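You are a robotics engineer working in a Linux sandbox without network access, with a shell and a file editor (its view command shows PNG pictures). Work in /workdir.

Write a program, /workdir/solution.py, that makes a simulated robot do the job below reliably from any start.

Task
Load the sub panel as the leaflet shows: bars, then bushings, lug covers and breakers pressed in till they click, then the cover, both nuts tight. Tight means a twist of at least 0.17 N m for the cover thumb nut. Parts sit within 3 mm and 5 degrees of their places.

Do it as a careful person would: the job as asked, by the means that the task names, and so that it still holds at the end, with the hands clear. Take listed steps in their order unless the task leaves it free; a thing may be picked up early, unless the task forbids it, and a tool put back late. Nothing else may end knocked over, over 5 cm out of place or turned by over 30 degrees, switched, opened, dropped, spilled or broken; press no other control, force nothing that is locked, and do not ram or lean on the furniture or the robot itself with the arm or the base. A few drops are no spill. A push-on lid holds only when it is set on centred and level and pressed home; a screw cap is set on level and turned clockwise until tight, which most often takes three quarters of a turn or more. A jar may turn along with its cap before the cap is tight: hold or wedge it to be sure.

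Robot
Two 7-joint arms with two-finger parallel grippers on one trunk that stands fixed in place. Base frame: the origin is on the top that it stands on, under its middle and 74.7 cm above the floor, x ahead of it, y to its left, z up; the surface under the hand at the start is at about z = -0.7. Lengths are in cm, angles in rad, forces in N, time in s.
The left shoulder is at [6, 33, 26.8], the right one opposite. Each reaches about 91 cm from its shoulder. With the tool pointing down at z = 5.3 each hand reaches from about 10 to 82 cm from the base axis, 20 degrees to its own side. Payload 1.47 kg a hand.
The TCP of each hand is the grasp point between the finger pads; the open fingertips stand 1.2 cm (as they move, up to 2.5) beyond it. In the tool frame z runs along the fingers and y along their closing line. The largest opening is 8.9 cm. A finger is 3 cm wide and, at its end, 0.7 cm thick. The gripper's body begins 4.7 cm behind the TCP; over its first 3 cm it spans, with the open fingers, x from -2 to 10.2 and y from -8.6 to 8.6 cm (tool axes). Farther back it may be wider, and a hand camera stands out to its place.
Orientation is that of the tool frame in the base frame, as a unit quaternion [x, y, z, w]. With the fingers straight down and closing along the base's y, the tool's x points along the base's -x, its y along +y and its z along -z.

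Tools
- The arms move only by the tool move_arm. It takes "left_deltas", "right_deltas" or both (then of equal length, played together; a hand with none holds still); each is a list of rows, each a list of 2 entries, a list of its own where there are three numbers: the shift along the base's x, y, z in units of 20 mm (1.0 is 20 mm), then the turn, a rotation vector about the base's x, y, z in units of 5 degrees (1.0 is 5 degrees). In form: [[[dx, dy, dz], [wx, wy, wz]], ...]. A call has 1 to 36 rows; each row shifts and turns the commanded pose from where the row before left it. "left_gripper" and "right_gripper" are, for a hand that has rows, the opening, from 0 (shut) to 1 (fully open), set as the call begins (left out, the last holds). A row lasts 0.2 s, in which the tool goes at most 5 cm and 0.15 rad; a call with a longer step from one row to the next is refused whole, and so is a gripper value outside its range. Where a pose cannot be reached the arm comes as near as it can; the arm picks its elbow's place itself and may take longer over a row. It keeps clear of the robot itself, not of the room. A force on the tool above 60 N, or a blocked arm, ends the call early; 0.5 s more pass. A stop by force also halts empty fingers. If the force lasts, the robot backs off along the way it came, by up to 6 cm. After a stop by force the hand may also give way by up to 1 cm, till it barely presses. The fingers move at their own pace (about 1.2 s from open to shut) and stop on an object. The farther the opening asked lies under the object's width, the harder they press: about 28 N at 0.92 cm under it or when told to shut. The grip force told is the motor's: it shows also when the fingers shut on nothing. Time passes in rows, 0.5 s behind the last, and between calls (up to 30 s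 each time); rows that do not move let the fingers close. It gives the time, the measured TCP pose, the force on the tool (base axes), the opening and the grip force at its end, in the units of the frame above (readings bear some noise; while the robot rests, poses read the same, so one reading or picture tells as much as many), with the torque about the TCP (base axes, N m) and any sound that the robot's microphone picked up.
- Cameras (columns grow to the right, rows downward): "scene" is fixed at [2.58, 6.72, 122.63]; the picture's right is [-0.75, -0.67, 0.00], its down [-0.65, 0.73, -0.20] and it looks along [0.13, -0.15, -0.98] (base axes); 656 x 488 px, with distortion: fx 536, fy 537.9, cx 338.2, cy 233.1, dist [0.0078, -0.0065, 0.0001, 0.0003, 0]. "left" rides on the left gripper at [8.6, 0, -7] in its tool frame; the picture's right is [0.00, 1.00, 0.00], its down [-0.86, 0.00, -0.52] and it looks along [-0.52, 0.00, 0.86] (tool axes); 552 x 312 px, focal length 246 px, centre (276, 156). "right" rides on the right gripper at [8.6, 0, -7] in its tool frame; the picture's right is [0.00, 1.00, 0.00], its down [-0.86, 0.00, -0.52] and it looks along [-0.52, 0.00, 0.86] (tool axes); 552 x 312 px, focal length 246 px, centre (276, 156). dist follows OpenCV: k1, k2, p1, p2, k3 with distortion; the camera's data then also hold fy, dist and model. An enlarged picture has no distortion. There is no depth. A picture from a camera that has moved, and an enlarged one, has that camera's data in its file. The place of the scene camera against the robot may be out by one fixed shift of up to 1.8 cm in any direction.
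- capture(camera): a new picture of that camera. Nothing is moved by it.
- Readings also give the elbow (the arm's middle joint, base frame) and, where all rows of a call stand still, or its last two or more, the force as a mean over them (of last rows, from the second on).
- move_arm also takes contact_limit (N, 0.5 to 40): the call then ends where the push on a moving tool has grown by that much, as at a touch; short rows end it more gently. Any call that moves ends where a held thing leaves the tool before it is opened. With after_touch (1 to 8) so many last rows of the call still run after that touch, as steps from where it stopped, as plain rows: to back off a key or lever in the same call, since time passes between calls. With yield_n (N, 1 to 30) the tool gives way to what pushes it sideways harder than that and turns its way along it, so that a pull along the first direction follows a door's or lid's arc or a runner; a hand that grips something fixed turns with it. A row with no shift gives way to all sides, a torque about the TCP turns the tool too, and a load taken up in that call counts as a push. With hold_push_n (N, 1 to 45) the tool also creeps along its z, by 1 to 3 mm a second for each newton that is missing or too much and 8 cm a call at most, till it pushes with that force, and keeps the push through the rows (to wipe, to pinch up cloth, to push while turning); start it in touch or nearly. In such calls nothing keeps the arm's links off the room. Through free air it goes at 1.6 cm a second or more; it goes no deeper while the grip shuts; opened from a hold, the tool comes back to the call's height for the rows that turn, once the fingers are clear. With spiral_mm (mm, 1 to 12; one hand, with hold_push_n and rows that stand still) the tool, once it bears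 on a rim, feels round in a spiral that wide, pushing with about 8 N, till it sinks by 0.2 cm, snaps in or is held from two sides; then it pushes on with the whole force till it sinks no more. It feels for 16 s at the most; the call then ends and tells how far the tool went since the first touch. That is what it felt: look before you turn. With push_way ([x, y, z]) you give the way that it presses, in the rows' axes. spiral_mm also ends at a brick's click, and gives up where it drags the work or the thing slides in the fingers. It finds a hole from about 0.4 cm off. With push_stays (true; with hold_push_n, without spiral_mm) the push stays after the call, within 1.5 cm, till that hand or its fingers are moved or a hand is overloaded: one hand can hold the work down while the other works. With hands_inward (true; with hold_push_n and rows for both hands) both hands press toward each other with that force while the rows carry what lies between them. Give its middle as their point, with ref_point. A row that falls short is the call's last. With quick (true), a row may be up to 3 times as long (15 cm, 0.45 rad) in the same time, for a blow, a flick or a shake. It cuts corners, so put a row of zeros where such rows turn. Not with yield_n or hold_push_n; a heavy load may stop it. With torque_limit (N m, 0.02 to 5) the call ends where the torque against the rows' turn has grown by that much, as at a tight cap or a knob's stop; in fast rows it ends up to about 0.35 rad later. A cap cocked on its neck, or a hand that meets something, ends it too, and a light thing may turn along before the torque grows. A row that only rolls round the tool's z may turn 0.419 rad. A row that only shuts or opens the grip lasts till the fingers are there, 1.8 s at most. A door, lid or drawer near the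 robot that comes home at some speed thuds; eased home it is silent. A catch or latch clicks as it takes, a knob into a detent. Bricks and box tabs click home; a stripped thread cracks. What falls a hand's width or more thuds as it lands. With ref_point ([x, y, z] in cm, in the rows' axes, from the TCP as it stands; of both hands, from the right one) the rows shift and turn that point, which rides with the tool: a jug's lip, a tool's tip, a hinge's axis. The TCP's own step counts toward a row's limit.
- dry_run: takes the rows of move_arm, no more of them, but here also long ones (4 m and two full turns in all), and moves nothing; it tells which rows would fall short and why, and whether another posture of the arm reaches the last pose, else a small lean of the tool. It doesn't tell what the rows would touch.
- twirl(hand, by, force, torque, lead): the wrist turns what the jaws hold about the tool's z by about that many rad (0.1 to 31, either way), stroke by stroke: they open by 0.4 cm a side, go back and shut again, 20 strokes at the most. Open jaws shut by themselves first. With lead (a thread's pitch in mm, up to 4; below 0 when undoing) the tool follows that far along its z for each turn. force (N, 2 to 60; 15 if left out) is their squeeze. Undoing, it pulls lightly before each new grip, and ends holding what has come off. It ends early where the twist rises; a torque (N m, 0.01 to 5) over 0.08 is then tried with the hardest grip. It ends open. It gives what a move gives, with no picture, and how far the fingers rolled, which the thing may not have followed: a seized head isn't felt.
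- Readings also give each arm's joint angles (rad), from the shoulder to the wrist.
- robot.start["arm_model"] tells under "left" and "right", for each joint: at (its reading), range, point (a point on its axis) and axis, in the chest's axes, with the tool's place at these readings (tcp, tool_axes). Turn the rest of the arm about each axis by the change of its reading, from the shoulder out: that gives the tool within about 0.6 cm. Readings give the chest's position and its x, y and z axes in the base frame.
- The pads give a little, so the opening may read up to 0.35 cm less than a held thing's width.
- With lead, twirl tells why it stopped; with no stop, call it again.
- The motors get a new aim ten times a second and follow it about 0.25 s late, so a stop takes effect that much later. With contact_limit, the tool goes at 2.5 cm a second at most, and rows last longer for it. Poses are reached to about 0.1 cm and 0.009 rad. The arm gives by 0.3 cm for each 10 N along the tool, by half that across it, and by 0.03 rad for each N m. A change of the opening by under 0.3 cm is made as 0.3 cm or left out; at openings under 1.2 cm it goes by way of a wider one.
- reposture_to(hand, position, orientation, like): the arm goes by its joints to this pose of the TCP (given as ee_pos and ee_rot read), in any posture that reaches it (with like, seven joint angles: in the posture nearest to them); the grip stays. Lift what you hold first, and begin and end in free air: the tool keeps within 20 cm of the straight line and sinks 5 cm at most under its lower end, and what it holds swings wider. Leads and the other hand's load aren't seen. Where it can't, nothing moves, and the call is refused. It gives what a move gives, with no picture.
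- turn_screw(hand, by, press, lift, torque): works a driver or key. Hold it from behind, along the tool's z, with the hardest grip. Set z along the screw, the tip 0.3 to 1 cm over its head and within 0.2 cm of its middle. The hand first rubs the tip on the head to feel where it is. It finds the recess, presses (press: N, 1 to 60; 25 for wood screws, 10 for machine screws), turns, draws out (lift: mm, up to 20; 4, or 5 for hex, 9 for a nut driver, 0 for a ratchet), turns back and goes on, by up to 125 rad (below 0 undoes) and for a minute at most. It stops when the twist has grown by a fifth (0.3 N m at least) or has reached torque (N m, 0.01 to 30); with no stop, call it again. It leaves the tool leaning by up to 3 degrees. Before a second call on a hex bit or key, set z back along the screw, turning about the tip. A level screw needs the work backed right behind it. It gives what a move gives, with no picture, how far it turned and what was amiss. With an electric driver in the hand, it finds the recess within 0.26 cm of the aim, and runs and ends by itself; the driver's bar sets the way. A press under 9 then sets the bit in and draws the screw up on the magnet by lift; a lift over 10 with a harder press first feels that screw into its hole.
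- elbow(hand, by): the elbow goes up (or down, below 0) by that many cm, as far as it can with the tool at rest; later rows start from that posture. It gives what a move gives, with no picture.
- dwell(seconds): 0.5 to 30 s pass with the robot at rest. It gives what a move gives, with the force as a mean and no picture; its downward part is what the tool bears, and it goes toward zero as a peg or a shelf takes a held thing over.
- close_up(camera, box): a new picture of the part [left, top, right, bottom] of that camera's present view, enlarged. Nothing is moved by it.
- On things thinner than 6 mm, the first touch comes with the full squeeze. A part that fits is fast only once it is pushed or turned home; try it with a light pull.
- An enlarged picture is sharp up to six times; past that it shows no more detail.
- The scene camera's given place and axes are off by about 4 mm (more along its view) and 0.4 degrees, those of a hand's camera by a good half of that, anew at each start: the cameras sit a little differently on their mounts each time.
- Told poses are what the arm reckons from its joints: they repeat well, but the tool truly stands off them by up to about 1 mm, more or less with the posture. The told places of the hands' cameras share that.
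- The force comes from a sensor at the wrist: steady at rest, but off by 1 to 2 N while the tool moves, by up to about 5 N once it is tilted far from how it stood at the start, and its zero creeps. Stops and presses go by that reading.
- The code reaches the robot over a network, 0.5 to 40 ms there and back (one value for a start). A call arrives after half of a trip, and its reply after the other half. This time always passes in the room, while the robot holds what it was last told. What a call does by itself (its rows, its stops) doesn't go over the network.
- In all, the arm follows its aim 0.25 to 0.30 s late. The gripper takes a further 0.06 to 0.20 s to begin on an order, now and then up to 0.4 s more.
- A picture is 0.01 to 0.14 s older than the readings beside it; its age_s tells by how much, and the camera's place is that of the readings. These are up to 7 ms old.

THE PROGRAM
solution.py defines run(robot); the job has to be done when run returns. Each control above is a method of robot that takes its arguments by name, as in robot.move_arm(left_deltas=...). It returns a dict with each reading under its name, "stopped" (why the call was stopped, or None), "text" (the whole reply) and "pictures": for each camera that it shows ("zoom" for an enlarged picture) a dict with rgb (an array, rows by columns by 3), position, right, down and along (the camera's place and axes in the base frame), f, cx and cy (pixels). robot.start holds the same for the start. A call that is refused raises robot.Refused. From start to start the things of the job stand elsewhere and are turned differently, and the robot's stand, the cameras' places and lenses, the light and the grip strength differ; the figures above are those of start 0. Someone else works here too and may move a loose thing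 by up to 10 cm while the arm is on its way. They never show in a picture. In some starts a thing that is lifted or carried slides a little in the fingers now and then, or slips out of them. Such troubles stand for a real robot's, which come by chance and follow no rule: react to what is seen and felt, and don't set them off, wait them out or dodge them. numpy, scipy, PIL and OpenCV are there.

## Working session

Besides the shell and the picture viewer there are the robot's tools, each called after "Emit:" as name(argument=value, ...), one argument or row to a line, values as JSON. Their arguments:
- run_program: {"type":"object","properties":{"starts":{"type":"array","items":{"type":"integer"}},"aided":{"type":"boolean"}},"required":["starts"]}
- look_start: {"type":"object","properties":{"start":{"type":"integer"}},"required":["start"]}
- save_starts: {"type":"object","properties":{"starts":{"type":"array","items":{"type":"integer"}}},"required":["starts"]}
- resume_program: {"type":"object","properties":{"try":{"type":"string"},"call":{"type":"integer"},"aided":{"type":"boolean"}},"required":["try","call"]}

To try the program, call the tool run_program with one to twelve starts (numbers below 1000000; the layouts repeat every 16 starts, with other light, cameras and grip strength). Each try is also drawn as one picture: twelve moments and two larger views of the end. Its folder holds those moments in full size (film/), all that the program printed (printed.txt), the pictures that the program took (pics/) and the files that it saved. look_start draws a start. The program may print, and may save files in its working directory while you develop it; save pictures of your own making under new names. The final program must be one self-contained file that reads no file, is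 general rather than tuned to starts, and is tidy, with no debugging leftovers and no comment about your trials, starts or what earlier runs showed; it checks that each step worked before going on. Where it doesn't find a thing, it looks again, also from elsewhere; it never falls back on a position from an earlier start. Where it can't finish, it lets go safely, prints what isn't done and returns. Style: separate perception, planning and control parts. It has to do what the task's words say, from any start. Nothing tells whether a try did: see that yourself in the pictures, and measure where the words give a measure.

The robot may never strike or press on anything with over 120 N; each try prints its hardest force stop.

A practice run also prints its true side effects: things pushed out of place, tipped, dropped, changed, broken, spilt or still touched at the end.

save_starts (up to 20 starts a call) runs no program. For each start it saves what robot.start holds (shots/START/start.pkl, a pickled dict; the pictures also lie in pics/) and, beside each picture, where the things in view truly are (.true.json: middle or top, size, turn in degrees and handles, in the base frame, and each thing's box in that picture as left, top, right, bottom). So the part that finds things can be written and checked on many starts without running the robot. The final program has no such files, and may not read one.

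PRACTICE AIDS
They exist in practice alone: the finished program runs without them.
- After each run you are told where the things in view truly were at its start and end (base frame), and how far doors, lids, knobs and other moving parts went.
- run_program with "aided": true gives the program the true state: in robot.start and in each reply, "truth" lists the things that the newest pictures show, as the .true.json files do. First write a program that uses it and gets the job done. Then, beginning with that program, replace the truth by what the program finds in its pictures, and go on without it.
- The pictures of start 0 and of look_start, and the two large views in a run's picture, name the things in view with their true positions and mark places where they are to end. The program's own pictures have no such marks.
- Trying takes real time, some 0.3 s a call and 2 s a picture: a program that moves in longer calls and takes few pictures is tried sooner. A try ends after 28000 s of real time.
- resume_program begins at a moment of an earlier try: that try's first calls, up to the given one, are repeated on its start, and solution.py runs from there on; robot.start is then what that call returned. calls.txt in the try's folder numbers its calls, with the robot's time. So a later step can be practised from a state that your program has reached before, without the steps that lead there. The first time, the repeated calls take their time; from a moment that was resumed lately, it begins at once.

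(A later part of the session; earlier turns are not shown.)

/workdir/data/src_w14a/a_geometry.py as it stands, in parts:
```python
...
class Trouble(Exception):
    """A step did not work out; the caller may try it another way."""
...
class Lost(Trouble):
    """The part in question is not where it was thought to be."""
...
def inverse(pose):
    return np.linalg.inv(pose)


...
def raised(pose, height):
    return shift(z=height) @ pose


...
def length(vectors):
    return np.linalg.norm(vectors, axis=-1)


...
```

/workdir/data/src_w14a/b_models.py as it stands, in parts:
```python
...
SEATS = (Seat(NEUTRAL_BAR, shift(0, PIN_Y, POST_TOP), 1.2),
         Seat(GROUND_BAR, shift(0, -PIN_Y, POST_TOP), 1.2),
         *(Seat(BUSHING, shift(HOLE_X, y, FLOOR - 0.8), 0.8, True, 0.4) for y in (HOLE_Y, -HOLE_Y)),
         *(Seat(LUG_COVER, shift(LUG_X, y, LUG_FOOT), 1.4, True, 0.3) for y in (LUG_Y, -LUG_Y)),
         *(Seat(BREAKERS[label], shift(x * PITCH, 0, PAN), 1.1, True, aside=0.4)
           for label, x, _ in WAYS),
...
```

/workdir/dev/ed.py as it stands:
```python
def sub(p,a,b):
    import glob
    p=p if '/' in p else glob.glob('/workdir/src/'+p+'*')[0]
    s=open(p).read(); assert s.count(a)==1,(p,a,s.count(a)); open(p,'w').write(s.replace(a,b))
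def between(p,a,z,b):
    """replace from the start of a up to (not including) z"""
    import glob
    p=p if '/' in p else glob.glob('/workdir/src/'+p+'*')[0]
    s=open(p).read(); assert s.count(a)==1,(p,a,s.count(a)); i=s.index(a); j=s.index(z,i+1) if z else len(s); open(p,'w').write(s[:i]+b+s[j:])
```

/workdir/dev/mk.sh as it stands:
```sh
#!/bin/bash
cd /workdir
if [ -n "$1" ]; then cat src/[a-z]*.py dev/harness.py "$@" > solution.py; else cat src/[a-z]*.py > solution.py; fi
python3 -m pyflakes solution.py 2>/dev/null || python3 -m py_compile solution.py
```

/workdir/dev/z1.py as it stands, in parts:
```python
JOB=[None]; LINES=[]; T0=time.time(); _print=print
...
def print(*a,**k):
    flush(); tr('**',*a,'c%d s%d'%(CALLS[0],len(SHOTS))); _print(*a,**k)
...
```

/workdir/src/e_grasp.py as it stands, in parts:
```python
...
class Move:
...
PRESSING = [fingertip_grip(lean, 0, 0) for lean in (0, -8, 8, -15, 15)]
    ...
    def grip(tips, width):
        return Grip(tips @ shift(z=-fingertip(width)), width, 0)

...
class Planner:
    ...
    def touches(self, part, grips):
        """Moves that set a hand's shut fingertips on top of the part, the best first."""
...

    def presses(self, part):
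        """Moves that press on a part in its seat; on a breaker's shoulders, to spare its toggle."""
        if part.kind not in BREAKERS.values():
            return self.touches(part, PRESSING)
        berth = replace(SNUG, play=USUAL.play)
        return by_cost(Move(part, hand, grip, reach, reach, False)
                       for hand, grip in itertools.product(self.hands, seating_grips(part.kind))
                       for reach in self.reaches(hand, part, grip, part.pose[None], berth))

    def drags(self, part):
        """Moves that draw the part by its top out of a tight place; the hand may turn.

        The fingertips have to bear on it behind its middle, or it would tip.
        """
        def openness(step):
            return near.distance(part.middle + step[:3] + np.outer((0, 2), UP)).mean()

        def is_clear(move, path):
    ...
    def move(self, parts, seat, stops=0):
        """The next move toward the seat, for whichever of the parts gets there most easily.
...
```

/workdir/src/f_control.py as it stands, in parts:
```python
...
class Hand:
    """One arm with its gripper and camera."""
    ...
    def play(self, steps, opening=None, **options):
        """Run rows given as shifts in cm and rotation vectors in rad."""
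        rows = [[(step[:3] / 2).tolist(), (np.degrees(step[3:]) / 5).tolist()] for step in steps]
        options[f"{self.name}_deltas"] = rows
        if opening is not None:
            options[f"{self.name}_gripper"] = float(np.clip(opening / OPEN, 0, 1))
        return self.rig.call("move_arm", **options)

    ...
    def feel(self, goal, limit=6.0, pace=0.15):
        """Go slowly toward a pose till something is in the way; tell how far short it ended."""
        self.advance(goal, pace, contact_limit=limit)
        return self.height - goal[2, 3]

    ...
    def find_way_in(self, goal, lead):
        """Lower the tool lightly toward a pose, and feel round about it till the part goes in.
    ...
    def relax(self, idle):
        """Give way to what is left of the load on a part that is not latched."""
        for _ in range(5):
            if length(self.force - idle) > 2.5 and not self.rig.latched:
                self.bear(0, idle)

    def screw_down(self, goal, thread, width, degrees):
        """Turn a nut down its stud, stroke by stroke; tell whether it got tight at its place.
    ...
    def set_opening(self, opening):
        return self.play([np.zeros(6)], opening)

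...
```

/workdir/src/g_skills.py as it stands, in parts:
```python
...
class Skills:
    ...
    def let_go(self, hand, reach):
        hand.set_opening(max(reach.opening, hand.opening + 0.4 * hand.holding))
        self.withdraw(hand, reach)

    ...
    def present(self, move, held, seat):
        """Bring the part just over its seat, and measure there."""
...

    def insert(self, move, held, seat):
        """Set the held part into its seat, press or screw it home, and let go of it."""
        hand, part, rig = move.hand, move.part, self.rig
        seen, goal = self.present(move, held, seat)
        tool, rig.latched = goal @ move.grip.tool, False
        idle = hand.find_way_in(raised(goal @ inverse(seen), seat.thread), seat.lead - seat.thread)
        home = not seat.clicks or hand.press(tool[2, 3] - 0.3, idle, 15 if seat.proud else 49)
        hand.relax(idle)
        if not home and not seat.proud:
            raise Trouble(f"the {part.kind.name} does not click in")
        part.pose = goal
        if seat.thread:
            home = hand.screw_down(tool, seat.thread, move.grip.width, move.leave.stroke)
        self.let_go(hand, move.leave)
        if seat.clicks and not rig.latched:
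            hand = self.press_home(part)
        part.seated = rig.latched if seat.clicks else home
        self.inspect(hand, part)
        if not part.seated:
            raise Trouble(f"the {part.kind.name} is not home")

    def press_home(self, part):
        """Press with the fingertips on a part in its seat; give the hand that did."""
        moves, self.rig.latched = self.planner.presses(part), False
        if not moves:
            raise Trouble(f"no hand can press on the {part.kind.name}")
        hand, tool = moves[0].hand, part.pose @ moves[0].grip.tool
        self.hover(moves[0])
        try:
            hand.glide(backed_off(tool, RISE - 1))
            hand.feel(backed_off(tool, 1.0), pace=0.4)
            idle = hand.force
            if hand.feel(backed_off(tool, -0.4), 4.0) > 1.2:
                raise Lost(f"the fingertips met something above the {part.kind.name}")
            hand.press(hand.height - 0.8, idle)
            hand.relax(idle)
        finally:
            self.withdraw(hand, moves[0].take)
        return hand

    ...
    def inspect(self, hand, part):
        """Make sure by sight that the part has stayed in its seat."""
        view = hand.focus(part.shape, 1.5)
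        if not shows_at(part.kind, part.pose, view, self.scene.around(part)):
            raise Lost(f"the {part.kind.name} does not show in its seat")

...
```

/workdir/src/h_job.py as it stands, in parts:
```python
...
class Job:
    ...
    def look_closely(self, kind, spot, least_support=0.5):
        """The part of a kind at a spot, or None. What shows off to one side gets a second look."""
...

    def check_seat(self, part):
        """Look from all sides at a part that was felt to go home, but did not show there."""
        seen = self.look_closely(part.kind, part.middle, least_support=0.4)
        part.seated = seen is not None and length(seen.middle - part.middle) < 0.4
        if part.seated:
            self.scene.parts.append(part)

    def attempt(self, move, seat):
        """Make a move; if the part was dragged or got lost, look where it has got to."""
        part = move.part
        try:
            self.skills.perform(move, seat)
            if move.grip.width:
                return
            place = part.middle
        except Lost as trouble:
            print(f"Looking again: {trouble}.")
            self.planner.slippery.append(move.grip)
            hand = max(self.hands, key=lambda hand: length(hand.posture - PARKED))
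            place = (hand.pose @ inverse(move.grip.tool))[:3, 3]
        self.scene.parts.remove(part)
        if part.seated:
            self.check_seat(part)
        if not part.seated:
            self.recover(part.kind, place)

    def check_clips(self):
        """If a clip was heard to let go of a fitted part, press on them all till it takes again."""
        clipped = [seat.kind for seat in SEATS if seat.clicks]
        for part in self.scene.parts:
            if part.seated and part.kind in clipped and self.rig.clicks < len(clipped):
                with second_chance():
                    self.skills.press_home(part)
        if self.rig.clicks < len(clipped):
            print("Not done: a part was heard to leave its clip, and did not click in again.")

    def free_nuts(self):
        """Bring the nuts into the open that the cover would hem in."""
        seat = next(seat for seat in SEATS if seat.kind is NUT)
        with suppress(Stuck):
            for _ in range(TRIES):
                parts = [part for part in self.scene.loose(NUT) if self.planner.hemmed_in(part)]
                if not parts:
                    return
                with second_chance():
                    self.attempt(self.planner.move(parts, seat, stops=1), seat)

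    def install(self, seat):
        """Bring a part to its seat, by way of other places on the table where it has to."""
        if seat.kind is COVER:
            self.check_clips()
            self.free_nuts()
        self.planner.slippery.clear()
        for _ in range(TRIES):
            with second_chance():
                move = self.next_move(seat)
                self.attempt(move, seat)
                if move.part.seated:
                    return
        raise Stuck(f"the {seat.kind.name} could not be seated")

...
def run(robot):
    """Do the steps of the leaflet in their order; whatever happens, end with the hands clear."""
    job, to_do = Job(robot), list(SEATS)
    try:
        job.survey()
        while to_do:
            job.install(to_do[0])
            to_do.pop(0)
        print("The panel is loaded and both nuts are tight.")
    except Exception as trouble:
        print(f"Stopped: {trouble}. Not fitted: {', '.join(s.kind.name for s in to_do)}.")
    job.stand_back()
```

```bash
cd /workdir && dev/mk.sh; grep -v "^  seen\|^  inhand\|^  search\|^  review\|^  spot" runs/065_start130/trace.txt | cut -c1-330 | sed -n 12,62p
```

```text
    pull-0 [-0.02,-0.03>0.71]
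  press_home bushing 88
    FINGERTIP 0.32/4 0.30/10 0.26/15(7)!
  shows True [0.02 -0.01 0.01] 0.76 s114 [('[0.0 0.1 0.2]', 0)]
bushing right SEAT from [6.5 21.8 0.6] up1.0 w2.9 tilt10 cost14 c299 t430
    [-0.05,-0.04>0.14] 0.12/3 0.12/3 0.11/5 0.11/5 | 0.11/5 0.09/11 -0.01/17(6)! pull2 pull-0 pull-5 pull-8 pull-13 pull-16
   heard: pop c343
    pull0 [-0.08,-0.06>0.17]
  press_home bushing 56
    FINGERTIP 0.21/4 0.19/11 0.10/14(4)!
  shows True [-0.01 -0.01 -0.00] 0.77 s121 [('[-0.0 0.0 0.1]', 0)]
lug cover left SEAT from [45.0 34.2 0.6] up1.0 w2.1 tilt10 cost11 c358 t506
    [-0.05,0.04>0.11] 0.10/2 0.12/5 0.12/2 0.12/5 | 0.11/7 0.11/13(4) 0.10/18(5) 0.11/4 0.12/1 0.13/-1
  press_home lug cover 322
    FINGERTIP 0.25/3 0.24/7 0.24/10(4) 0.23/14(5) 0.23/16 0.22/20(7) 0.21/23(7) 0.21/25(5) 0.20/29(7) 0.20/32(7) 0.20/34(5) 0.19/37(7) 0.09/39(6)!
  shows True [0.11 0.01 0.00] 0.78 s128 [('[0.0 0.0 0.1]', 0)]
lug cover right to [12 14]up1 from [12.5 24.4 0.7] up1.0 w2.1 tilt15 cost20 c432 t631
lug cover right SEAT from [12.0 14.0 0.5] up1.0 w2.1 tilt0 cost8 c457 t675
    [-0.02,-0.00>1.30] 1.21/-0 0.99/-0 0.89/-0 0.75/-0 0.54/-0 0.44/-0 0.32/-0 0.12/-0 0.05/1 0.05/2 0.05/3 0.05/4 0.05/4 | 0.04/6 0.04/9 0.04/13 0.04/16(5) 0.04/8 0.05/4 0.05/2 0.05/2 0.05/2
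  press_home lug cover 327
    FINGERTIP 0.17/3 0.16/7 0.16/10(4) 0.15/14(5) 0.14/18(5) 0.14/20(5) 0.13/25(7) 0.13/27(7) 0.13/30(5) 0.13/33(7) 0.03/35(6)!
  shows True [0.01 0.05 0.00] 0.87 s139 [('[-0.0 0.1 0.0]', 0)]
60 A breaker right to [36 -30]up1 from [32.3 -23.5 1.9] up0.0 w7.6 tilt60 cost15 c529 t799
60 A breaker right SEAT from [36.0 -30.0 2.8] up1.0 w4.4 tilt0 cost7 c555 t842
    [0.00,0.02>0.61] 0.46/0 0.35/-0 0.21/-0 0.03/0 0.03/3 0.03/3 0.02/6 0.03/4 | 0.02/6 0.02/11 0.02/13 0.01/18(5) 0.01/22(6) 0.00/24(6) -0.01/27(6) -0.10/28! pull11 pull10 pull6 pull5 pull2 pull-0 pull-4 pull-5 pull-9 pull-10 pull-13 pull-15 pull-19 pull-20
   heard: pop c611
    [-0.16,-0.05>0.07]
  press_home 60 A breaker 4
    FINGERTIP -0.09/3 -0.10/7 -0.12/10 -0.13/14(4) -0.16/18(6) -0.13/24(7)
** Looking again: the part slipped out of the fingers. c627 s150
60 A breaker right SEAT from [28.7 22.7 7.3] up1.0 w4.4 tilt0 cost8 c753 t1147
** Looking again: the 60 A breaker could not be lifted. c775 s198
60 A breaker right SEAT from [28.6 22.7 7.2] up1.0 w4.4 tilt0 cost13 c874 t1330
** Looking again: the 60 A breaker could not be lifted. c901 s238
60 A breaker right SEAT from [28.7 22.7 7.2] up1.0 w4.4 tilt0 cost26 c992 t1536
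** Looking again: the 60 A breaker could not be lifted. c1017 s282
60 A breaker right SEAT from [28.7 22.7 7.2] up1.0 w4.4 tilt0 cost31 c1103 t1746
** Looking again: the 60 A breaker could not be lifted. c1129 s326
60 A breaker right SEAT from [28.6 22.7 7.2] up1.0 w4.4 tilt0 cost24 c1290 t2100
** Looking again: the 60 A breaker could not be lifted. c1314 s406
60 A breaker right SEAT from [28.7 22.7 7.2] up1.0 w4.4 tilt0 cost29 c1430 t2315
** Looking again: the 60 A breaker could not be lifted. c1458 s450
60 A breaker right SEAT from [28.7 22.7 7.2] up1.0 w4.4 tilt0 cost42 c1537 t2493
** Looking again: the 60 A breaker could not be lifted. c1559 s490
60 A breaker right SEAT from [28.6 22.7 7.3] up1.0 w4.4 tilt0 cost47 c1636 t2667
** Looking again: the 60 A breaker could not be lifted. c1664 s530
60 A breaker right SEAT from [28.7 22.7 7.2] up1.0 w4.4 tilt0 cost40 c1906 t3126
** Looking again: the 60 A breaker could not be lifted. c1931 s622
60 A breaker right SEAT from [28.7 22.7 7.2] up1.0 w4.4 tilt0 cost45 c2018 t3328
** Looking again: the 60 A breaker could not be lifted. c2046 s666
60 A breaker right SEAT from [28.6 22.7 7.3] up1.0 w4.4 tilt0 cost58 c2127 t3505
```

```bash
cd /workdir && grep -v "^  seen\|^  inhand\|^  search\|^  review\|^  spot\| to \[" runs/065_start109/trace.txt | cut -c1-250 | sed -n '7,$p' | head -135
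```

```text
    [0.02,0.01>0.12] 0.12/2 0.10/5 0.10/5 0.10/4 | 0.16/-0
  shows True [0.04 0.04 -0.00] 0.90 s105 [('[0.0 0.1 -0.0]', 0)]
bushing right SEAT from [15.0 -8.9 0.2] up1.0 w2.9 tilt0 cost15 c234 t351
    [-0.05,0.03>0.16] 0.15/3 0.15/3 0.15/5 0.15/5 | 0.14/5 0.13/13(4) 0.02/16(5)! pull-0 pull-4 pull-10 pull-13 pull-19
   heard: pop c275
    pull-0 [0.03,-0.03>0.17]
  press_home bushing 80
    FINGERTIP 0.28/5 0.26/13(4) 0.16/16(5)!
  shows True [-0.01 0.00 -0.00] 0.77 s112 [('[0.1 -0.0 0.2]', 0)]
bushing left SEAT from [12.0 -18.0 0.2] up1.0 w2.9 tilt10 cost13 c317 t500
    [-0.05,-0.00>0.46] 0.46/1 0.33/2 0.27/2 0.27/2 0.27/4 0.27/4 0.27/4 | 0.26/5 0.24/8 0.16/10 0.15/13 0.14/15 0.12/16(4) 0.11/8(6) 0.11/7 0.12/3(6) 0.11/4 0.11/2
  press_home bushing 51
    FINGERTIP 0.20/2 0.19/5 0.10/8!
  shows True [0.02 -0.01 -0.01] 0.69 s120 [('[0.0 0.0 0.1]', 0)]
lug cover right SEAT from [39.6 -40.7 0.1] up1.0 w2.1 tilt10 cost10 c376 t590
    [0.01,0.01>1.42] 1.42/3 1.42/6 1.42/6 1.42/6 spiral[-0.04,0.11>0.16] 0.16/3 0.16/3 | 0.14/8 0.13/13 0.10/17(5) 0.14/4 0.17/-1 0.17/-1 0.15/2 0.16/1
  press_home lug cover 308
    FINGERTIP 0.19/4 0.18/11 0.17/16(5) 0.16/22(7) 0.06/25(7)!
  shows True [0.05 -0.01 0.01] 0.83 s127 [('[0.0 0.0 0.1]', 0)]
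lug cover left SEAT from [50.2 1.9 0.3] up1.0 w2.1 tilt0 cost8 c438 t699
    [-0.02,-0.03>0.17] 0.17/2 0.17/4 0.17/4 0.17/4 | 0.17/6 0.16/9 0.15/16(5) 0.17/6 0.17/2 0.17/2 0.17/0
  press_home lug cover 328
    FINGERTIP 0.23/4 0.24/10(5) 0.23/13(5) 0.21/18(6) 0.11/20(6)!
  shows True [0.03 -0.04 0.01] 0.84 s134 [('[0.0 0.0 0.1]', 0)]
** Looking again: the part slipped out of the fingers. c522 s139
60 A breaker right SEAT from [52.0 -58.0 2.4] up1.0 w4.4 tilt0 cost7 c578 t930
    [-0.07,-0.03>0.56] 0.41/1 0.34/0 0.22/-0 0.05/0 0.04/2 0.02/5 0.02/5 0.03/3 | 0.00/7 -0.01/13(4) -0.11/15! pull1 pull-2 pull-7 pull-9 pull-15 pull-17
   heard: pop c622
    pull-0 [-0.16,-0.06>0.49]
  press_home 60 A breaker 4
    FINGERTIP -0.11/3 -0.25/8
** Looking again: the part slipped out of the fingers. c641 s166
60 A breaker left SEAT from [29.9 -16.3 6.9] up1.0 w4.4 tilt0 cost7 c720 t1135
    [-0.08,0.04>0.06] 0.05/2 0.04/5 0.04/5 0.04/3 | 0.03/7 0.03/10 0.01/14 0.01/17(5) -0.08/20(5)!
  shows True [-0.03 0.01 -0.01] 0.67 s200 [('[-0.0 0.1 0.0]', 0)]
20 A breaker right SEAT from [52.0 -58.0 2.4] up1.0 w4.4 tilt0 cost11 c789 t1242
    [0.01,0.01>0.56] 0.49/-0 0.32/-0 0.21/-0 0.08/0 0.06/4 0.06/4 0.06/4 0.06/4 | 0.06/7 0.04/14(5) -0.08/15(5)! pull10 pull-4 pull-6
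   heard: pop c828
    pull0 [-0.02,-0.04>0.07] 0.07/1
  press_home 20 A breaker 4
    FINGERTIP -0.07/3 -0.00/8 -0.01/12 -0.01/14 -0.14/18(6)!
** Looking again: the part slipped out of the fingers. c852 s211
20 A breaker left SEAT from [29.7 -20.1 7.0] up1.0 w4.4 tilt0 cost13 c961 t1498
   heard: pop c981
    [-0.02,-0.04>0.10] 0.10/2 0.10/4 0.10/4 0.10/4 | 0.09/7 0.08/10 0.08/14 -0.04/17(7)!
  shows True [0.01 -0.02 0.00] 0.76 s253 [('[0.1 0.0 0.0]', 0)]
15 A breaker right SEAT from [26.0 -64.0 2.4] up1.0 w4.4 tilt0 cost11 c1032 t1614
    [-0.01,0.05>1.45] 1.24/2(4) 1.22/0 1.08/0 0.94/0 0.83/0 0.65/-0 0.54/0 0.41/0 0.24/0 0.18/0 -0.01/0 | -0.03/6 -0.04/11 -0.02/18(6) -0.13/22(7)! pull8 pull-10 pull-11
   heard: pop c1078
    pull1 [-0.15,-0.04>0.05]
  press_home 15 A breaker 4
    FINGERTIP -0.06/3 -0.08/8 -0.10/9 -0.12/13
** Looking again: the part slipped out of the fingers. c1100 s264
15 A breaker left SEAT from [29.7 -22.6 6.9] up1.0 w4.4 tilt0 cost13 c1233 t1932
** Looking again: the 15 A breaker could not be lifted. c1258 s312
15 A breaker left SEAT from [29.6 -22.6 6.9] up1.0 w4.4 tilt4 cost18 c1331 t2094
   heard: pop c1356
** Looking again: the 15 A breaker could not be lifted. c1358 s347
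15 A breaker left SEAT from [29.5 -22.6 7.1] up1.0 w4.4 tilt0 cost31 c1452 t2273
    [0.03,0.01>0.17] 0.17/1 0.17/3 0.17/5 0.17/5 | 0.17/5 0.16/9 0.16/12 0.15/16(4) 0.05/20(7)!
  shows True [-0.00 -0.01 0.01] 0.66 s385 [('[-0.0 0.0 0.0]', 0)]
30 A breaker right SEAT from [26.0 -64.0 2.4] up1.0 w4.4 tilt0 cost8 c1544 t2447
    [-0.02,-0.00>0.36] 0.35/2 0.34/5 0.34/5 0.35/2 | 0.34/7 0.33/11 0.32/18(5) 0.20/28(11)! pull4 pull-4
   heard: pop c1582
    pull-1 [-0.08,0.12>0.37] 0.35/-0(4) 0.35/0 0.30/-0
  press_home 30 A breaker 4
    FINGERTIP -0.05/3 -0.10/7 -0.19/10
** Looking again: the part slipped out of the fingers. c1606 s400
30 A breaker left SEAT from [29.5 -26.4 7.0] up1.0 w4.4 tilt0 cost9 c1675 t2656
    [-0.01,-0.02>0.16] 0.15/2 0.14/5 0.14/5 0.14/5 | 0.14/5 0.13/9 0.13/13 0.12/16 0.11/20(5) 0.11/22(5) 0.02/25(7)!
  shows True [0.00 -0.01 -0.01] 0.73 s438 [('[0.0 0.1 0.0]', 0)]
GFI breaker right SEAT from [32.0 -54.0 2.4] up1.0 w4.4 tilt0 cost12 c1751 t2772
    [-0.02,-0.01>0.02] 0.02/1 0.01/4 0.01/6 0.01/4 | 0.00/9 -0.11/9! pull-11 pull2
   heard: pop c1784
    pull-1 [-0.04,-0.00>0.03]
  press_home GFI breaker 4
    FINGERTIP -0.11/3 -0.13/6 -0.22/6!
  shows True [0.01 -0.06 -0.01] 0.82 s449 [('[-0.0 0.0 0.0]', 0)]
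15 A breaker right SEAT from [28.0 -54.0 2.4] up1.0 w4.4 tilt0 cost13 c1839 t2902
    [0.07,0.01>0.92] 0.92/2 0.92/4 0.92/7 0.91/6 spiral[-0.04,-0.02>-0.04] | -0.05/4 -0.07/12(5) -0.08/16(6) -0.16/30(21)! pull2 pull9 pull-3 pull-15
   heard: pop c1879
    pull-1 [-0.05,0.06>0.19]
  press_home 15 A breaker 3
    FINGERTIP -0.13/4 -0.12/11 -0.16/18(6) -0.27/21(6)!
** Looking again: the part slipped out of the fingers. c1894 s460
15 A breaker right SEAT from [29.1 -32.8 7.1] up1.0 w4.4 tilt0 cost20 c1951 t3060
   heard: pop c1966
** Looking again: the 15 A breaker could not be lifted. c1968 s488
15 A breaker right SEAT from [29.2 -32.9 7.2] up1.0 w4.4 tilt3 cost24 c2025 t3164
    [0.01,0.07>0.65] 0.61/0 0.47/0 0.32/0 0.17/0 0.12/2 0.12/4 0.12/4 0.12/4 0.12/4 | 0.11/5 0.10/13 0.10/18(6) -0.01/26(12)!
  shows True [-0.00 -0.01 -0.00] 0.78 s517 [('[0.1 0.1 0.1]', 0)]
clips 10
  press_home GFI breaker 4
    FINGERTIP -0.23/5 -0.24/7 -0.30/10 -0.21/12
** Trying again: the part slipped out of the fingers. c2084 s518
  press_home bushing 14
    FINGERTIP 0.18/6 0.17/14(5) 0.17/18(5) 0.17/27(9) 0.16/30(8) 0.16/38(10) 0.15/44(9) 0.15/49(10) 0.15/52(9) 0.17/7(5) 0.18/6 0.19/3 0.19/0
  press_home bushing 5
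    FINGERTIP 0.06/7 0.05/15(5) 0.03/21(8) 0.02/29(8) 0.02/34(8) 0.01/42(10) 0.01/47(8) -0.00/52(9) 0.07/5 0.06/3 0.08/1
  press_home lug cover 276
    FINGERTIP 0.11/5 0.10/13(6) 0.09/17(7) 0.09/23(7) 0.08/29(8) 0.08/32(8) 0.08/37(9) 0.07/42(9) 0.07/48(10) 0.05/48(7) 0.04/52(7) 0.07/13(9) 0.08/8(5) 0.10/4 0.07/2 0.07/2
  press_home lug cover 288
    FINGERTIP 0.03/6 0.01/14(6) -0.00/19(7) -0.00/26(9) -0.01/29(8) -0.02/35(8) -0.02/40(9) -0.03/47(11) -0.03/50(9) 0.04/8(6) 0.03/4 0.05/3 0.06/2
  press_home 60 A breaker 4
    FINGERTIP -0.21/3 -0.22/8 -0.23/11 -0.28/16(5) -0.17/21(6) -0.17/23(5) -0.19/27(6) -0.14/34(9) -0.27/34(7) -0.27/37(6) -0.29/39(5) -0.52/41(7) -0.45/45(9) -0.47/46(6) -0.49/49(6) -0.52/52(6) -0.22/26(9) -0.24/17 -0.12/1(5) -0.20/2 -0.20/2
   heard: pop c2206
  press_home 20 A breaker 4
    FINGERTIP -0.22/5 -0.22/10(5) -0.10/12 -0.22/16(4) -0.23/19(5) -0.25/23(5) -0.33/25 -0.34/29(8) -0.52/28(4) -0.49/33(5) -0.40/38(6) -0.48/41(7) -0.51/43(6) -0.51/45(6) -0.52/48(6) -0.54/51(6) -0.28/28(7) -0.17/16(10) -0.18/-0
  press_home 15 A breaker 4
    FINGERTIP -0.22/3 -0.23/7 -0.24/10 -0.36/9 -0.41/18(6) -0.45/17(4) -0.36/23(6) -0.15/26(4) -0.44/29(6) -0.46/29(4) -0.33/36(9) -0.35/39(8) -0.36/42(7) -0.49/42(4) -0.47/46(6) -0.44/50(6) -0.40/26(6) -0.31/14(7) -0.15/2 -0.08/-0
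  press_home 30 A breaker 4
    FINGERTIP -0.19/6 -0.20/9 -0.21/12(4) -0.14/16(4) -0.17/20(6) -0.18/22(5) -0.19/25(6) -0.20/28(6) -0.30/30 -0.44/32(5) -0.24/37(6) -0.24/41(7) -0.97/32 -0.95/36 -1.13/36 -0.39/31 -0.18/19(6) -0.17/12(8) -0.16/7(8) -0.16/6(4)
** Trying again: the left arm was stopped: stopped in row 3 (left hand): the held thing left the tool; the commanded pose is now the measured one. c2286 s518
  press_home 15 A breaker 4
    FINGERTIP -0.24/4 -0.26/9 -0.33/15 -0.24/0
** Not done: a part was heard to leave its clip, and did not click in again. c2305 s518
clips 9
cover right SEAT from [36.4 15.6 1.6] up1.0 w5.5 tilt11 cost11 c2305 t3626
    [0.01,-0.01>-0.06] |
  shows True [0.07 0.02 -0.07] 0.91 s526 [('[0.1 0.0 0.0]', 0)]
thumb nut right SEAT from [48.0 -23.3 0.0] up1.0 w2.6 tilt0 cost6 c2334 t3676
    [-0.04,0.05>-0.07] | twirl:0.017/the twist at the wrist rose  twirl:0.0/the twist at the wrist rose  screwed True strokes 24 z-0.03
  shows True [-0.06 -0.05 0.00] 0.90 s533 [('[-0.0 -0.1 -0.0]', 0)]
thumb nut right SEAT from [45.8 -7.7 -0.1] up1.0 w2.6 tilt0 cost11 c2462 t3933
    [-0.00,0.04>0.81] 0.79/3 0.77/3 0.65/0 0.54/0 0.44/0 0.23/0 0.07/-2 0.07/3 0.07/3 0.07/6 0.07/3 | 0.07/1 twirl:0.14/the twist at the wrist rose  twirl:0.0/the twist at the wrist rose  screwed True strokes 24 z-0.03
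  shows True [-0.04 0.05 0.01] 0.87 s540 [('[-0.1 0.0 0.1]', 0)]
** The panel is loaded and both nuts are tight. c2607 s541
end c2620 t4218 sim4094
```

```bash
cd /workdir && python3 - <<'E'
import sys; sys.path.insert(0,'dev')
from ed import *
between('e_','''    def presses(self, part):''','''    def drags(self, part):''','')
between('g_','''    def insert(self''','''        if not moves:
            raise Trouble(f"no hand can press''','''    def insert(self, move, held, seat):
        """Set the held part into its seat, press or screw it home, and let go of it."""
        hand, part = move.hand, move.part
        seen, goal = self.present(move, held, seat)
        tool = goal @ move.grip.tool
        idle = hand.find_way_in(raised(goal @ inverse(seen), seat.thread), seat.lead - seat.thread)
        home = not seat.clicks or hand.press(tool[2, 3] - 0.3, idle, 15 if seat.proud else 49)
        hand.relax(idle)
        if not home and not seat.proud:
            raise Trouble(f"the {part.kind.name} does not click in")
        part.pose = goal
        if seat.thread:
            home = hand.screw_down(tool, seat.thread, move.grip.width, move.leave.stroke)
        self.let_go(hand, move.leave)
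        if seat.proud and not self.rig.latched:
            hand = self.press_home(part)
        part.seated = self.rig.latched if seat.clicks else home
        self.inspect(hand, part)
        if not part.seated:
            raise Trouble(f"the {part.kind.name} is not home")

    def press_home(self, part):
        """Press with the fingertips on a part in its seat; give the hand that did."""
        moves = self.planner.touches(part, PRESSING)
''')
between('h_','''    def check_clips(self):''','''    def free_nuts''','')
sub('h_','''            self.check_clips()
''','')
between('h_','''    def check_seat(self, part):''','''    def attempt''','''    def check_seat(self, part, seat):
        """Look from all sides at a part that was felt or heard to go home, but not seen there."""
        part.pose = self.scene.panel @ seat.pose
        seen = self.look_closely(part.kind, part.middle, least_support=0.4)
        part.seated = seen is not None and length(seen.middle - part.middle) < 0.4
        if part.seated:
            self.scene.parts.append(part)

''')
sub('h_','''        if part.seated:
            self.check_seat(part)
''','''        if part.seated or self.rig.latched:
            self.check_seat(part, seat)
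''')
sub('h_','''        """Bring a part to its seat, by way of other places on the table where it has to."""
''','''        """Bring a part to its seat, by way of other places on the table where it has to."""
        self.rig.latched = False
''')
sub('h_','''        print("The panel is loaded and both nuts are tight.")
''','''        if job.rig.clicks < sum(seat.clicks for seat in SEATS):
            print("Not done: all parts are fitted, but one was heard to leave its clip again.")
        else:
            print("The panel is loaded and both nuts are tight.")
''')
E
awk 'length>100' src/*.py
cat > dev/w3.py <<'E'
# practice only: pull every second part out of its clip once; fail once after a click
PULLED=set(); _press=Hand.press; N=[0]
def press(hand,*a):
    r=_press(hand,*a); key=sum(p.seated for p in JOB[0].scene.parts)
    if hand.holding and hand.rig.latched and key not in PULLED:
        PULLED.add(key); z=hand.height
        if key in (6,9):
            hand.set_opening(hand.opening+0.4); raise Lost('made up')
        if key in (8,10): return r
        for k in range(20):
            hand.play([np.array([0,0,0.15,0,0,0])]); BUF.append('pull%.0f'%(hand.force-a[1])[2])
            if not hand.rig.latched: break
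        hand.feel(raised(hand.pose,z+0.15-hand.height),3.0,0.06)
    return r
Hand.press=press
E
dev/mk.sh dev/z1.py dev/w3.py; sed -n '/def attempt/,/def stand_back/p' src/h_job.py
```

```text
    def attempt(self, move, seat):
        """Make a move; if the part was dragged or got lost, look where it has got to."""
        part = move.part
        try:
            self.skills.perform(move, seat)
            if move.grip.width:
                return
            place = part.middle
        except Lost as trouble:
            print(f"Looking again: {trouble}.")
            self.planner.slippery.append(move.grip)
            hand = max(self.hands, key=lambda hand: length(hand.posture - PARKED))
            place = (hand.pose @ inverse(move.grip.tool))[:3, 3]
        self.scene.parts.remove(part)
        if part.seated or self.rig.latched:
            self.check_seat(part, seat)
        if not part.seated:
            self.recover(part.kind, place)

    def free_nuts(self):
        """Bring the nuts into the open that the cover would hem in."""
        seat = next(seat for seat in SEATS if seat.kind is NUT)
        with suppress(Stuck):
            for _ in range(TRIES):
                parts = [part for part in self.scene.loose(NUT) if self.planner.hemmed_in(part)]
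                if not parts:
                    return
                with second_chance():
                    self.attempt(self.planner.move(parts, seat, stops=1), seat)

    def install(self, seat):
        """Bring a part to its seat, by way of other places on the table where it has to."""
        self.rig.latched = False
        if seat.kind is COVER:
            self.free_nuts()
        self.planner.slippery.clear()
        for _ in range(TRIES):
            with second_chance():
                move = self.next_move(seat)
                self.attempt(move, seat)
                if move.part.seated:
                    return
        raise Stuck(f"the {seat.kind.name} could not be seated")

    def stand_back(self):
```

Emit:
run_program(
  starts=[109,130],
  aided=true,
)

```text
start 109: the program ran to its end; ended at 2298 s after 1499 calls; force stops 0; side effects: none; picture: runs/066_start109/film.png
truly, at the start (base frame, cm): silver neutral bar middle [43.9, -63.7, -0.1], turned 20.0 degrees; copper ground bar middle [46.6, -48.1, -0.1], turned -83.0 degrees; gray panel cover middle [36.5, 15.6, 1.8], turned -99.0 degrees; black double breaker middle [55.5, -54.2, 1.6], turned -135.0 degrees; gray single breaker middle [7.4, -48.7, 0.4], turned -41.0 degrees; black single breaker middle [10.4, -60.1, 0.4], turned 164.0 degrees; gray double breaker middle [26.7, -45.5, 1.6], turned 106.0 degrees; white single breaker middle [37.7, -53.8, 0.4], turned -162.0 degrees; black single breaker middle [22.9, -62.4, 0.4], turned -124.0 degrees; black cable bushing middle [15.1, -8.8, 0.3], turned 63.0 degrees; yellow lug cover middle [50.3, 2.0, 0.2], turned -22.0 degrees; cover thumb nut middle [48.2, -23.3, -0.1], turned -81.0 degrees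; black cable bushing middle [15.9, -24.3, 0.3], turned -40.0 degrees; yellow lug cover middle [39.7, -40.7, 0.2], turned 42.0 degrees; cover thumb nut middle [45.9, -7.7, -0.1], turned 56.0 degrees; panel cover rest middle [42.4, 10.5, -0.2], turned -94.0 degrees
truly, at the end (base frame, cm): silver neutral bar middle [35.9, -24.1, 4.4], turned 88.0 degrees; copper ground bar middle [23.3, -23.6, 4.4], turned 88.0 degrees; gray panel cover middle [29.7, -24.0, 9.3], turned 87.0 degrees; black double breaker middle [29.9, -16.2, 6.9], turned -92.0 degrees; gray single breaker middle [29.8, -20.1, 6.9], turned -92.0 degrees; black single breaker middle [29.2, -32.7, 6.9], turned -92.0 degrees; gray double breaker middle [29.5, -26.4, 6.9], turned -93.0 degrees; white single breaker middle [29.3, -30.2, 6.9], turned -93.0 degrees; black single breaker middle [29.6, -22.6, 6.9], turned -92.0 degrees; yellow lug cover middle [32.7, -11.2, 4.1], turned -2.0 degrees; cover thumb nut middle [37.3, -10.6, 9.1], turned 151.0 degrees; cover thumb nut middle [21.9, -37.2, 9.1], turned -162.0 degrees
Looking again: the bushing has been moved.
Looking again: the part slipped out of the fingers.
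Looking again: made up.
Trying again: the 20 A breaker is not home.
Looking again: made up.
Trying again: the 15 A breaker is not home.
The panel is loaded and both nuts are tight.

start 130: the program ran to its end; ended at 2564 s after 1670 calls; force stops 0; side effects: none; picture: runs/066_start130/film.png
truly, at the start (base frame, cm): silver neutral bar middle [57.1, -22.1, 0.2], turned -88.0 degrees; copper ground bar middle [47.2, -0.1, 0.2], turned -93.0 degrees; gray panel cover middle [44.8, 56.3, 2.1], turned -17.0 degrees; black double breaker middle [32.3, -23.5, 1.9], turned -50.0 degrees; gray single breaker middle [29.6, -8.7, 0.7], turned -44.0 degrees; black single breaker middle [19.5, -30.7, 0.7], turned -153.0 degrees; gray double breaker middle [44.2, 23.3, 1.9], turned -5.0 degrees; white single breaker middle [12.5, -9.1, 0.7], turned -81.0 degrees; black single breaker middle [49.3, -19.5, 0.7], turned 97.0 degrees; black cable bushing middle [41.7, 6.1, 0.6], turned -128.0 degrees; yellow lug cover middle [12.5, 24.4, 0.5], turned 66.0 degrees; cover thumb nut middle [18.3, 26.7, 0.2], turned 108.0 degrees; black cable bushing middle [6.5, 21.9, 0.6], turned -42.0 degrees; yellow lug cover middle [45.1, 34.1, 0.5], turned 21.0 degrees; cover thumb nut middle [24.9, 33.2, 0.2], turned 67.0 degrees; leaflet middle [64.8, 19.4, 12.7], turned -87.0 degrees
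truly, at the end (base frame, cm): silver neutral bar middle [35.4, 15.5, 4.7], turned -86.0 degrees; copper ground bar middle [22.8, 14.7, 4.7], turned 94.0 degrees; gray panel cover middle [29.1, 15.1, 9.6], turned -86.0 degrees; black double breaker middle [28.7, 22.7, 7.2], turned -86.0 degrees; gray single breaker middle [28.9, 18.9, 7.2], turned -87.0 degrees; black single breaker middle [29.7, 6.2, 7.2], turned -86.0 degrees; gray double breaker middle [29.3, 12.5, 7.2], turned -86.0 degrees; white single breaker middle [29.6, 8.7, 7.2], turned -86.0 degrees; black single breaker middle [29.1, 16.3, 7.2], turned -86.0 degrees; black cable bushing middle [33.0, 2.7, 1.9], turned -12.0 degrees; cover thumb nut middle [35.4, 29.1, 9.4], turned 56.0 degrees; yellow lug cover middle [30.9, 28.0, 4.4], turned 4.0 degrees; cover thumb nut middle [23.0, 1.0, 9.4], turned -65.0 degrees
Looking again: the part slipped out of the fingers.
Looking again: made up.
Trying again: the 20 A breaker is not home.
Looking again: made up.
Looking again: the 15 A breaker does not show in its seat.
The panel is loaded and both nuts are tight.
```

```bash
cd /workdir && dev/mk.sh; for s in 109 130; do echo "== $s snaps $(grep -c '^heard: snap' runs/066_start$s/log.txt) pops $(grep -c '^heard: pop' runs/066_start$s/log.txt)"; done; grep -v "^  seen\|^  inhand\|^  search\|^  review\| to \[" runs/066_start130/trace.txt | cut -c1-260 | sed -n '/^60 A/,/^cover/p'
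```

```text
== 109 snaps 14 pops 4
== 130 snaps 13 pops 3
60 A breaker right SEAT from [36.0 -30.0 2.8] up1.0 w4.4 tilt0 cost7 c535 t768
    [-0.05,-0.00>0.05] 0.04/3 0.04/3 0.04/3 0.04/6 | 0.04/6 0.03/10 0.03/14 0.02/17 0.02/21(6) 0.01/24(6) 0.03/27(7) -0.09/28(6)!
** Looking again: made up. c577 s152
  spot [29 23 7] [2] c590 s152+4 t846 [28.7 22.7 7.3] tilt0 sup0.71 [('e breaker', 0)]
20 A breaker right SEAT from [32.0 -12.0 2.8] up1.0 w4.4 tilt0 cost9 c621 t906
    [-0.04,-0.03>1.09] 1.04/1 0.86/-0 0.77/0 0.61/-0 0.50/-0 0.37/-0 0.22/-0 0.07/-0 -0.02/2 | -0.03/4 -0.04/9 -0.04/12(5) -0.05/16(6) -0.07/19(5) -0.13/22! pull9 pull6 pull4 pull0 pull-2 pull-5 pull-7 pull-11 pull-13 pull-16
   heard: pop c681
    pull2 [-0.34,-0.28>0.71] 0.80/0
  shows True [0.07 -0.07 0.02] 0.93 s166 [('[-0.0 0.0 0.2]', 0)]
** Trying again: the 20 A breaker is not home. c686 s167
20 A breaker right SEAT from [28.9 18.9 7.2] up1.0 w4.4 tilt0 cost9 c686 t985
    [0.01,0.05>0.07] 0.06/3 0.06/4 0.06/4 0.06/4 | 0.06/5 0.05/10 0.04/15(5) 0.03/18(5) -0.05/21(6)!
  shows True [0.02 -0.01 0.01] 0.87 s173 [('[-0.0 0.0 -0.0]', 0)]
15 A breaker right SEAT from [46.0 -10.0 2.8] up1.0 w4.4 tilt0 cost7 c745 t1076
    [-0.02,-0.04>1.15] 0.97/-0 0.88/-0 0.73/1 0.59/0 0.50/-0 0.31/-0 0.18/-0 0.08/-0 -0.11/-0 | -0.10/5 -0.11/7 -0.11/12(5) -0.12/15(5) -0.13/20(7) -0.22/21!
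  shows True [0.07 -0.00 0.00] 0.86 s184 [('[0.0 -0.1 -0.1]', 0)]
30 A breaker right SEAT from [34.0 -12.0 2.8] up1.0 w4.4 tilt0 cost4 c820 t1187
    [-0.07,-0.02>0.02] 0.01/3 -0.00/5 | -0.00/6 -0.00/10 -0.01/15(4) -0.00/18(5) -0.00/23(5) -0.01/27(7) -0.03/31(7) -0.09/33(6)!
** Looking again: made up. c864 s195
  spot [29 13 7] [2] c873 s195+4 t1280 [29.4 12.5 7.3] tilt0 sup0.90 [('e breaker', 0)]
GFI breaker left SEAT from [30.0 -12.0 2.8] up1.0 w4.4 tilt0 cost7 c900 t1326
    [-0.02,0.00>0.14] 0.14/4 0.14/4 0.14/4 0.14/4 | 0.14/6 0.15/12 0.14/17(4) 0.14/24(7) 0.11/28(7) 0.03/32(8)!
  shows True [0.04 -0.03 0.01] 0.87 s209 [('[0.1 0.0 -0.0]', 0)]
15 A breaker left SEAT from [32.0 -12.0 2.8] up1.0 w4.4 tilt0 cost7 c1006 t1489
    [-0.11,-0.03>0.60] 0.38/0 0.34/0 0.18/0 0.11/0 0.00/2 -0.01/4 | -0.01/7 -0.02/13 -0.02/18(5) -0.02/24(7) -0.02/27(6) -0.03/33(7) -0.14/34(7)! pull5 pull2 pull-3 pull-5 pull-10 pull-12 pull-17 pull-19
   heard: pop c1054
    pull-0 [-0.22,0.30>0.72] 0.73/0(6) 0.72/0(4) 0.68/1
  shows False [-0.13 0.15 0.00] 0.29 s224 [('[-0.4 0.1 0.4]', 7)]
** Looking again: the 15 A breaker does not show in its seat. c1061 s225
  spot [39 10 1] [2] c1092 s241+4 t1580 [37.0 12.6 2.3] tilt175 sup0.49 []
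  spot [30 5 6] [5] c1100 s245+4 t1605 [29.3 6.1 7.7] tilt7 sup0.76 [('e breaker', 7)]
  spot [29 6 8] [2] c1109 s249+4 t1628 [29.2 6.0 7.7] tilt7 sup0.71 [('e breaker', 7)]
15 A breaker left SEAT from [29.2 6.0 7.7] up1.0 w4.4 tilt7 cost13 c1109 t1628
    [-0.02,-0.07>0.04] 0.04/2 0.04/4 0.04/4 0.04/4 | 0.04/6 0.03/13(5) 0.03/17(5) 0.02/22(6) 0.02/28(7) 0.01/32(7) -0.08/35(8)!
  shows True [0.04 0.07 -0.01] 0.80 s259 [('[-0.0 0.1 -0.0]', 0)]
    [-21.16,11.40>-7.50] -7.50/4 -7.49/4 -7.49/3 -7.51/4
  spot [16 27 0] [2] c1205 s273+3 t1796 [16.3 27.3 0.2] tilt0 sup0.82 [('thumb nut', 0)]
    [-21.92,11.87>-7.44] -7.44/3 -7.45/3 -7.46/4 -7.46/4
  spot [14 23 0] [2] c1288 s291+4 t1952 [13.7 22.8 0.3] tilt0 sup0.78 [('thumb nut', 0)]
cover left SEAT from [44.8 56.3 2.1] up1.0 w5.5 tilt11 cost10 c1288 t1963
```

```bash
cd /workdir && python3 - <<'E'
import sys; sys.path.insert(0,'dev')
from ed import *
sub('g_','''        tool = goal @ move.grip.tool
        idle =''','''        tool = goal @ move.grip.tool
        depth, force = (0.3, 15) if seat.proud else (0.5, 49)
        idle =''')
sub('g_','''hand.press(tool[2, 3] - 0.3, idle, 15 if seat.proud else 49)''','''hand.press(tool[2, 3] - depth, idle, force)''')
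E
rm -rf data/src_w14a; cp -r src data/src_w14a; df -h /workdir | tail -1; dev/mk.sh dev/z1.py
```

```text
/dev/vda        252G   23G   59G  29% /
```

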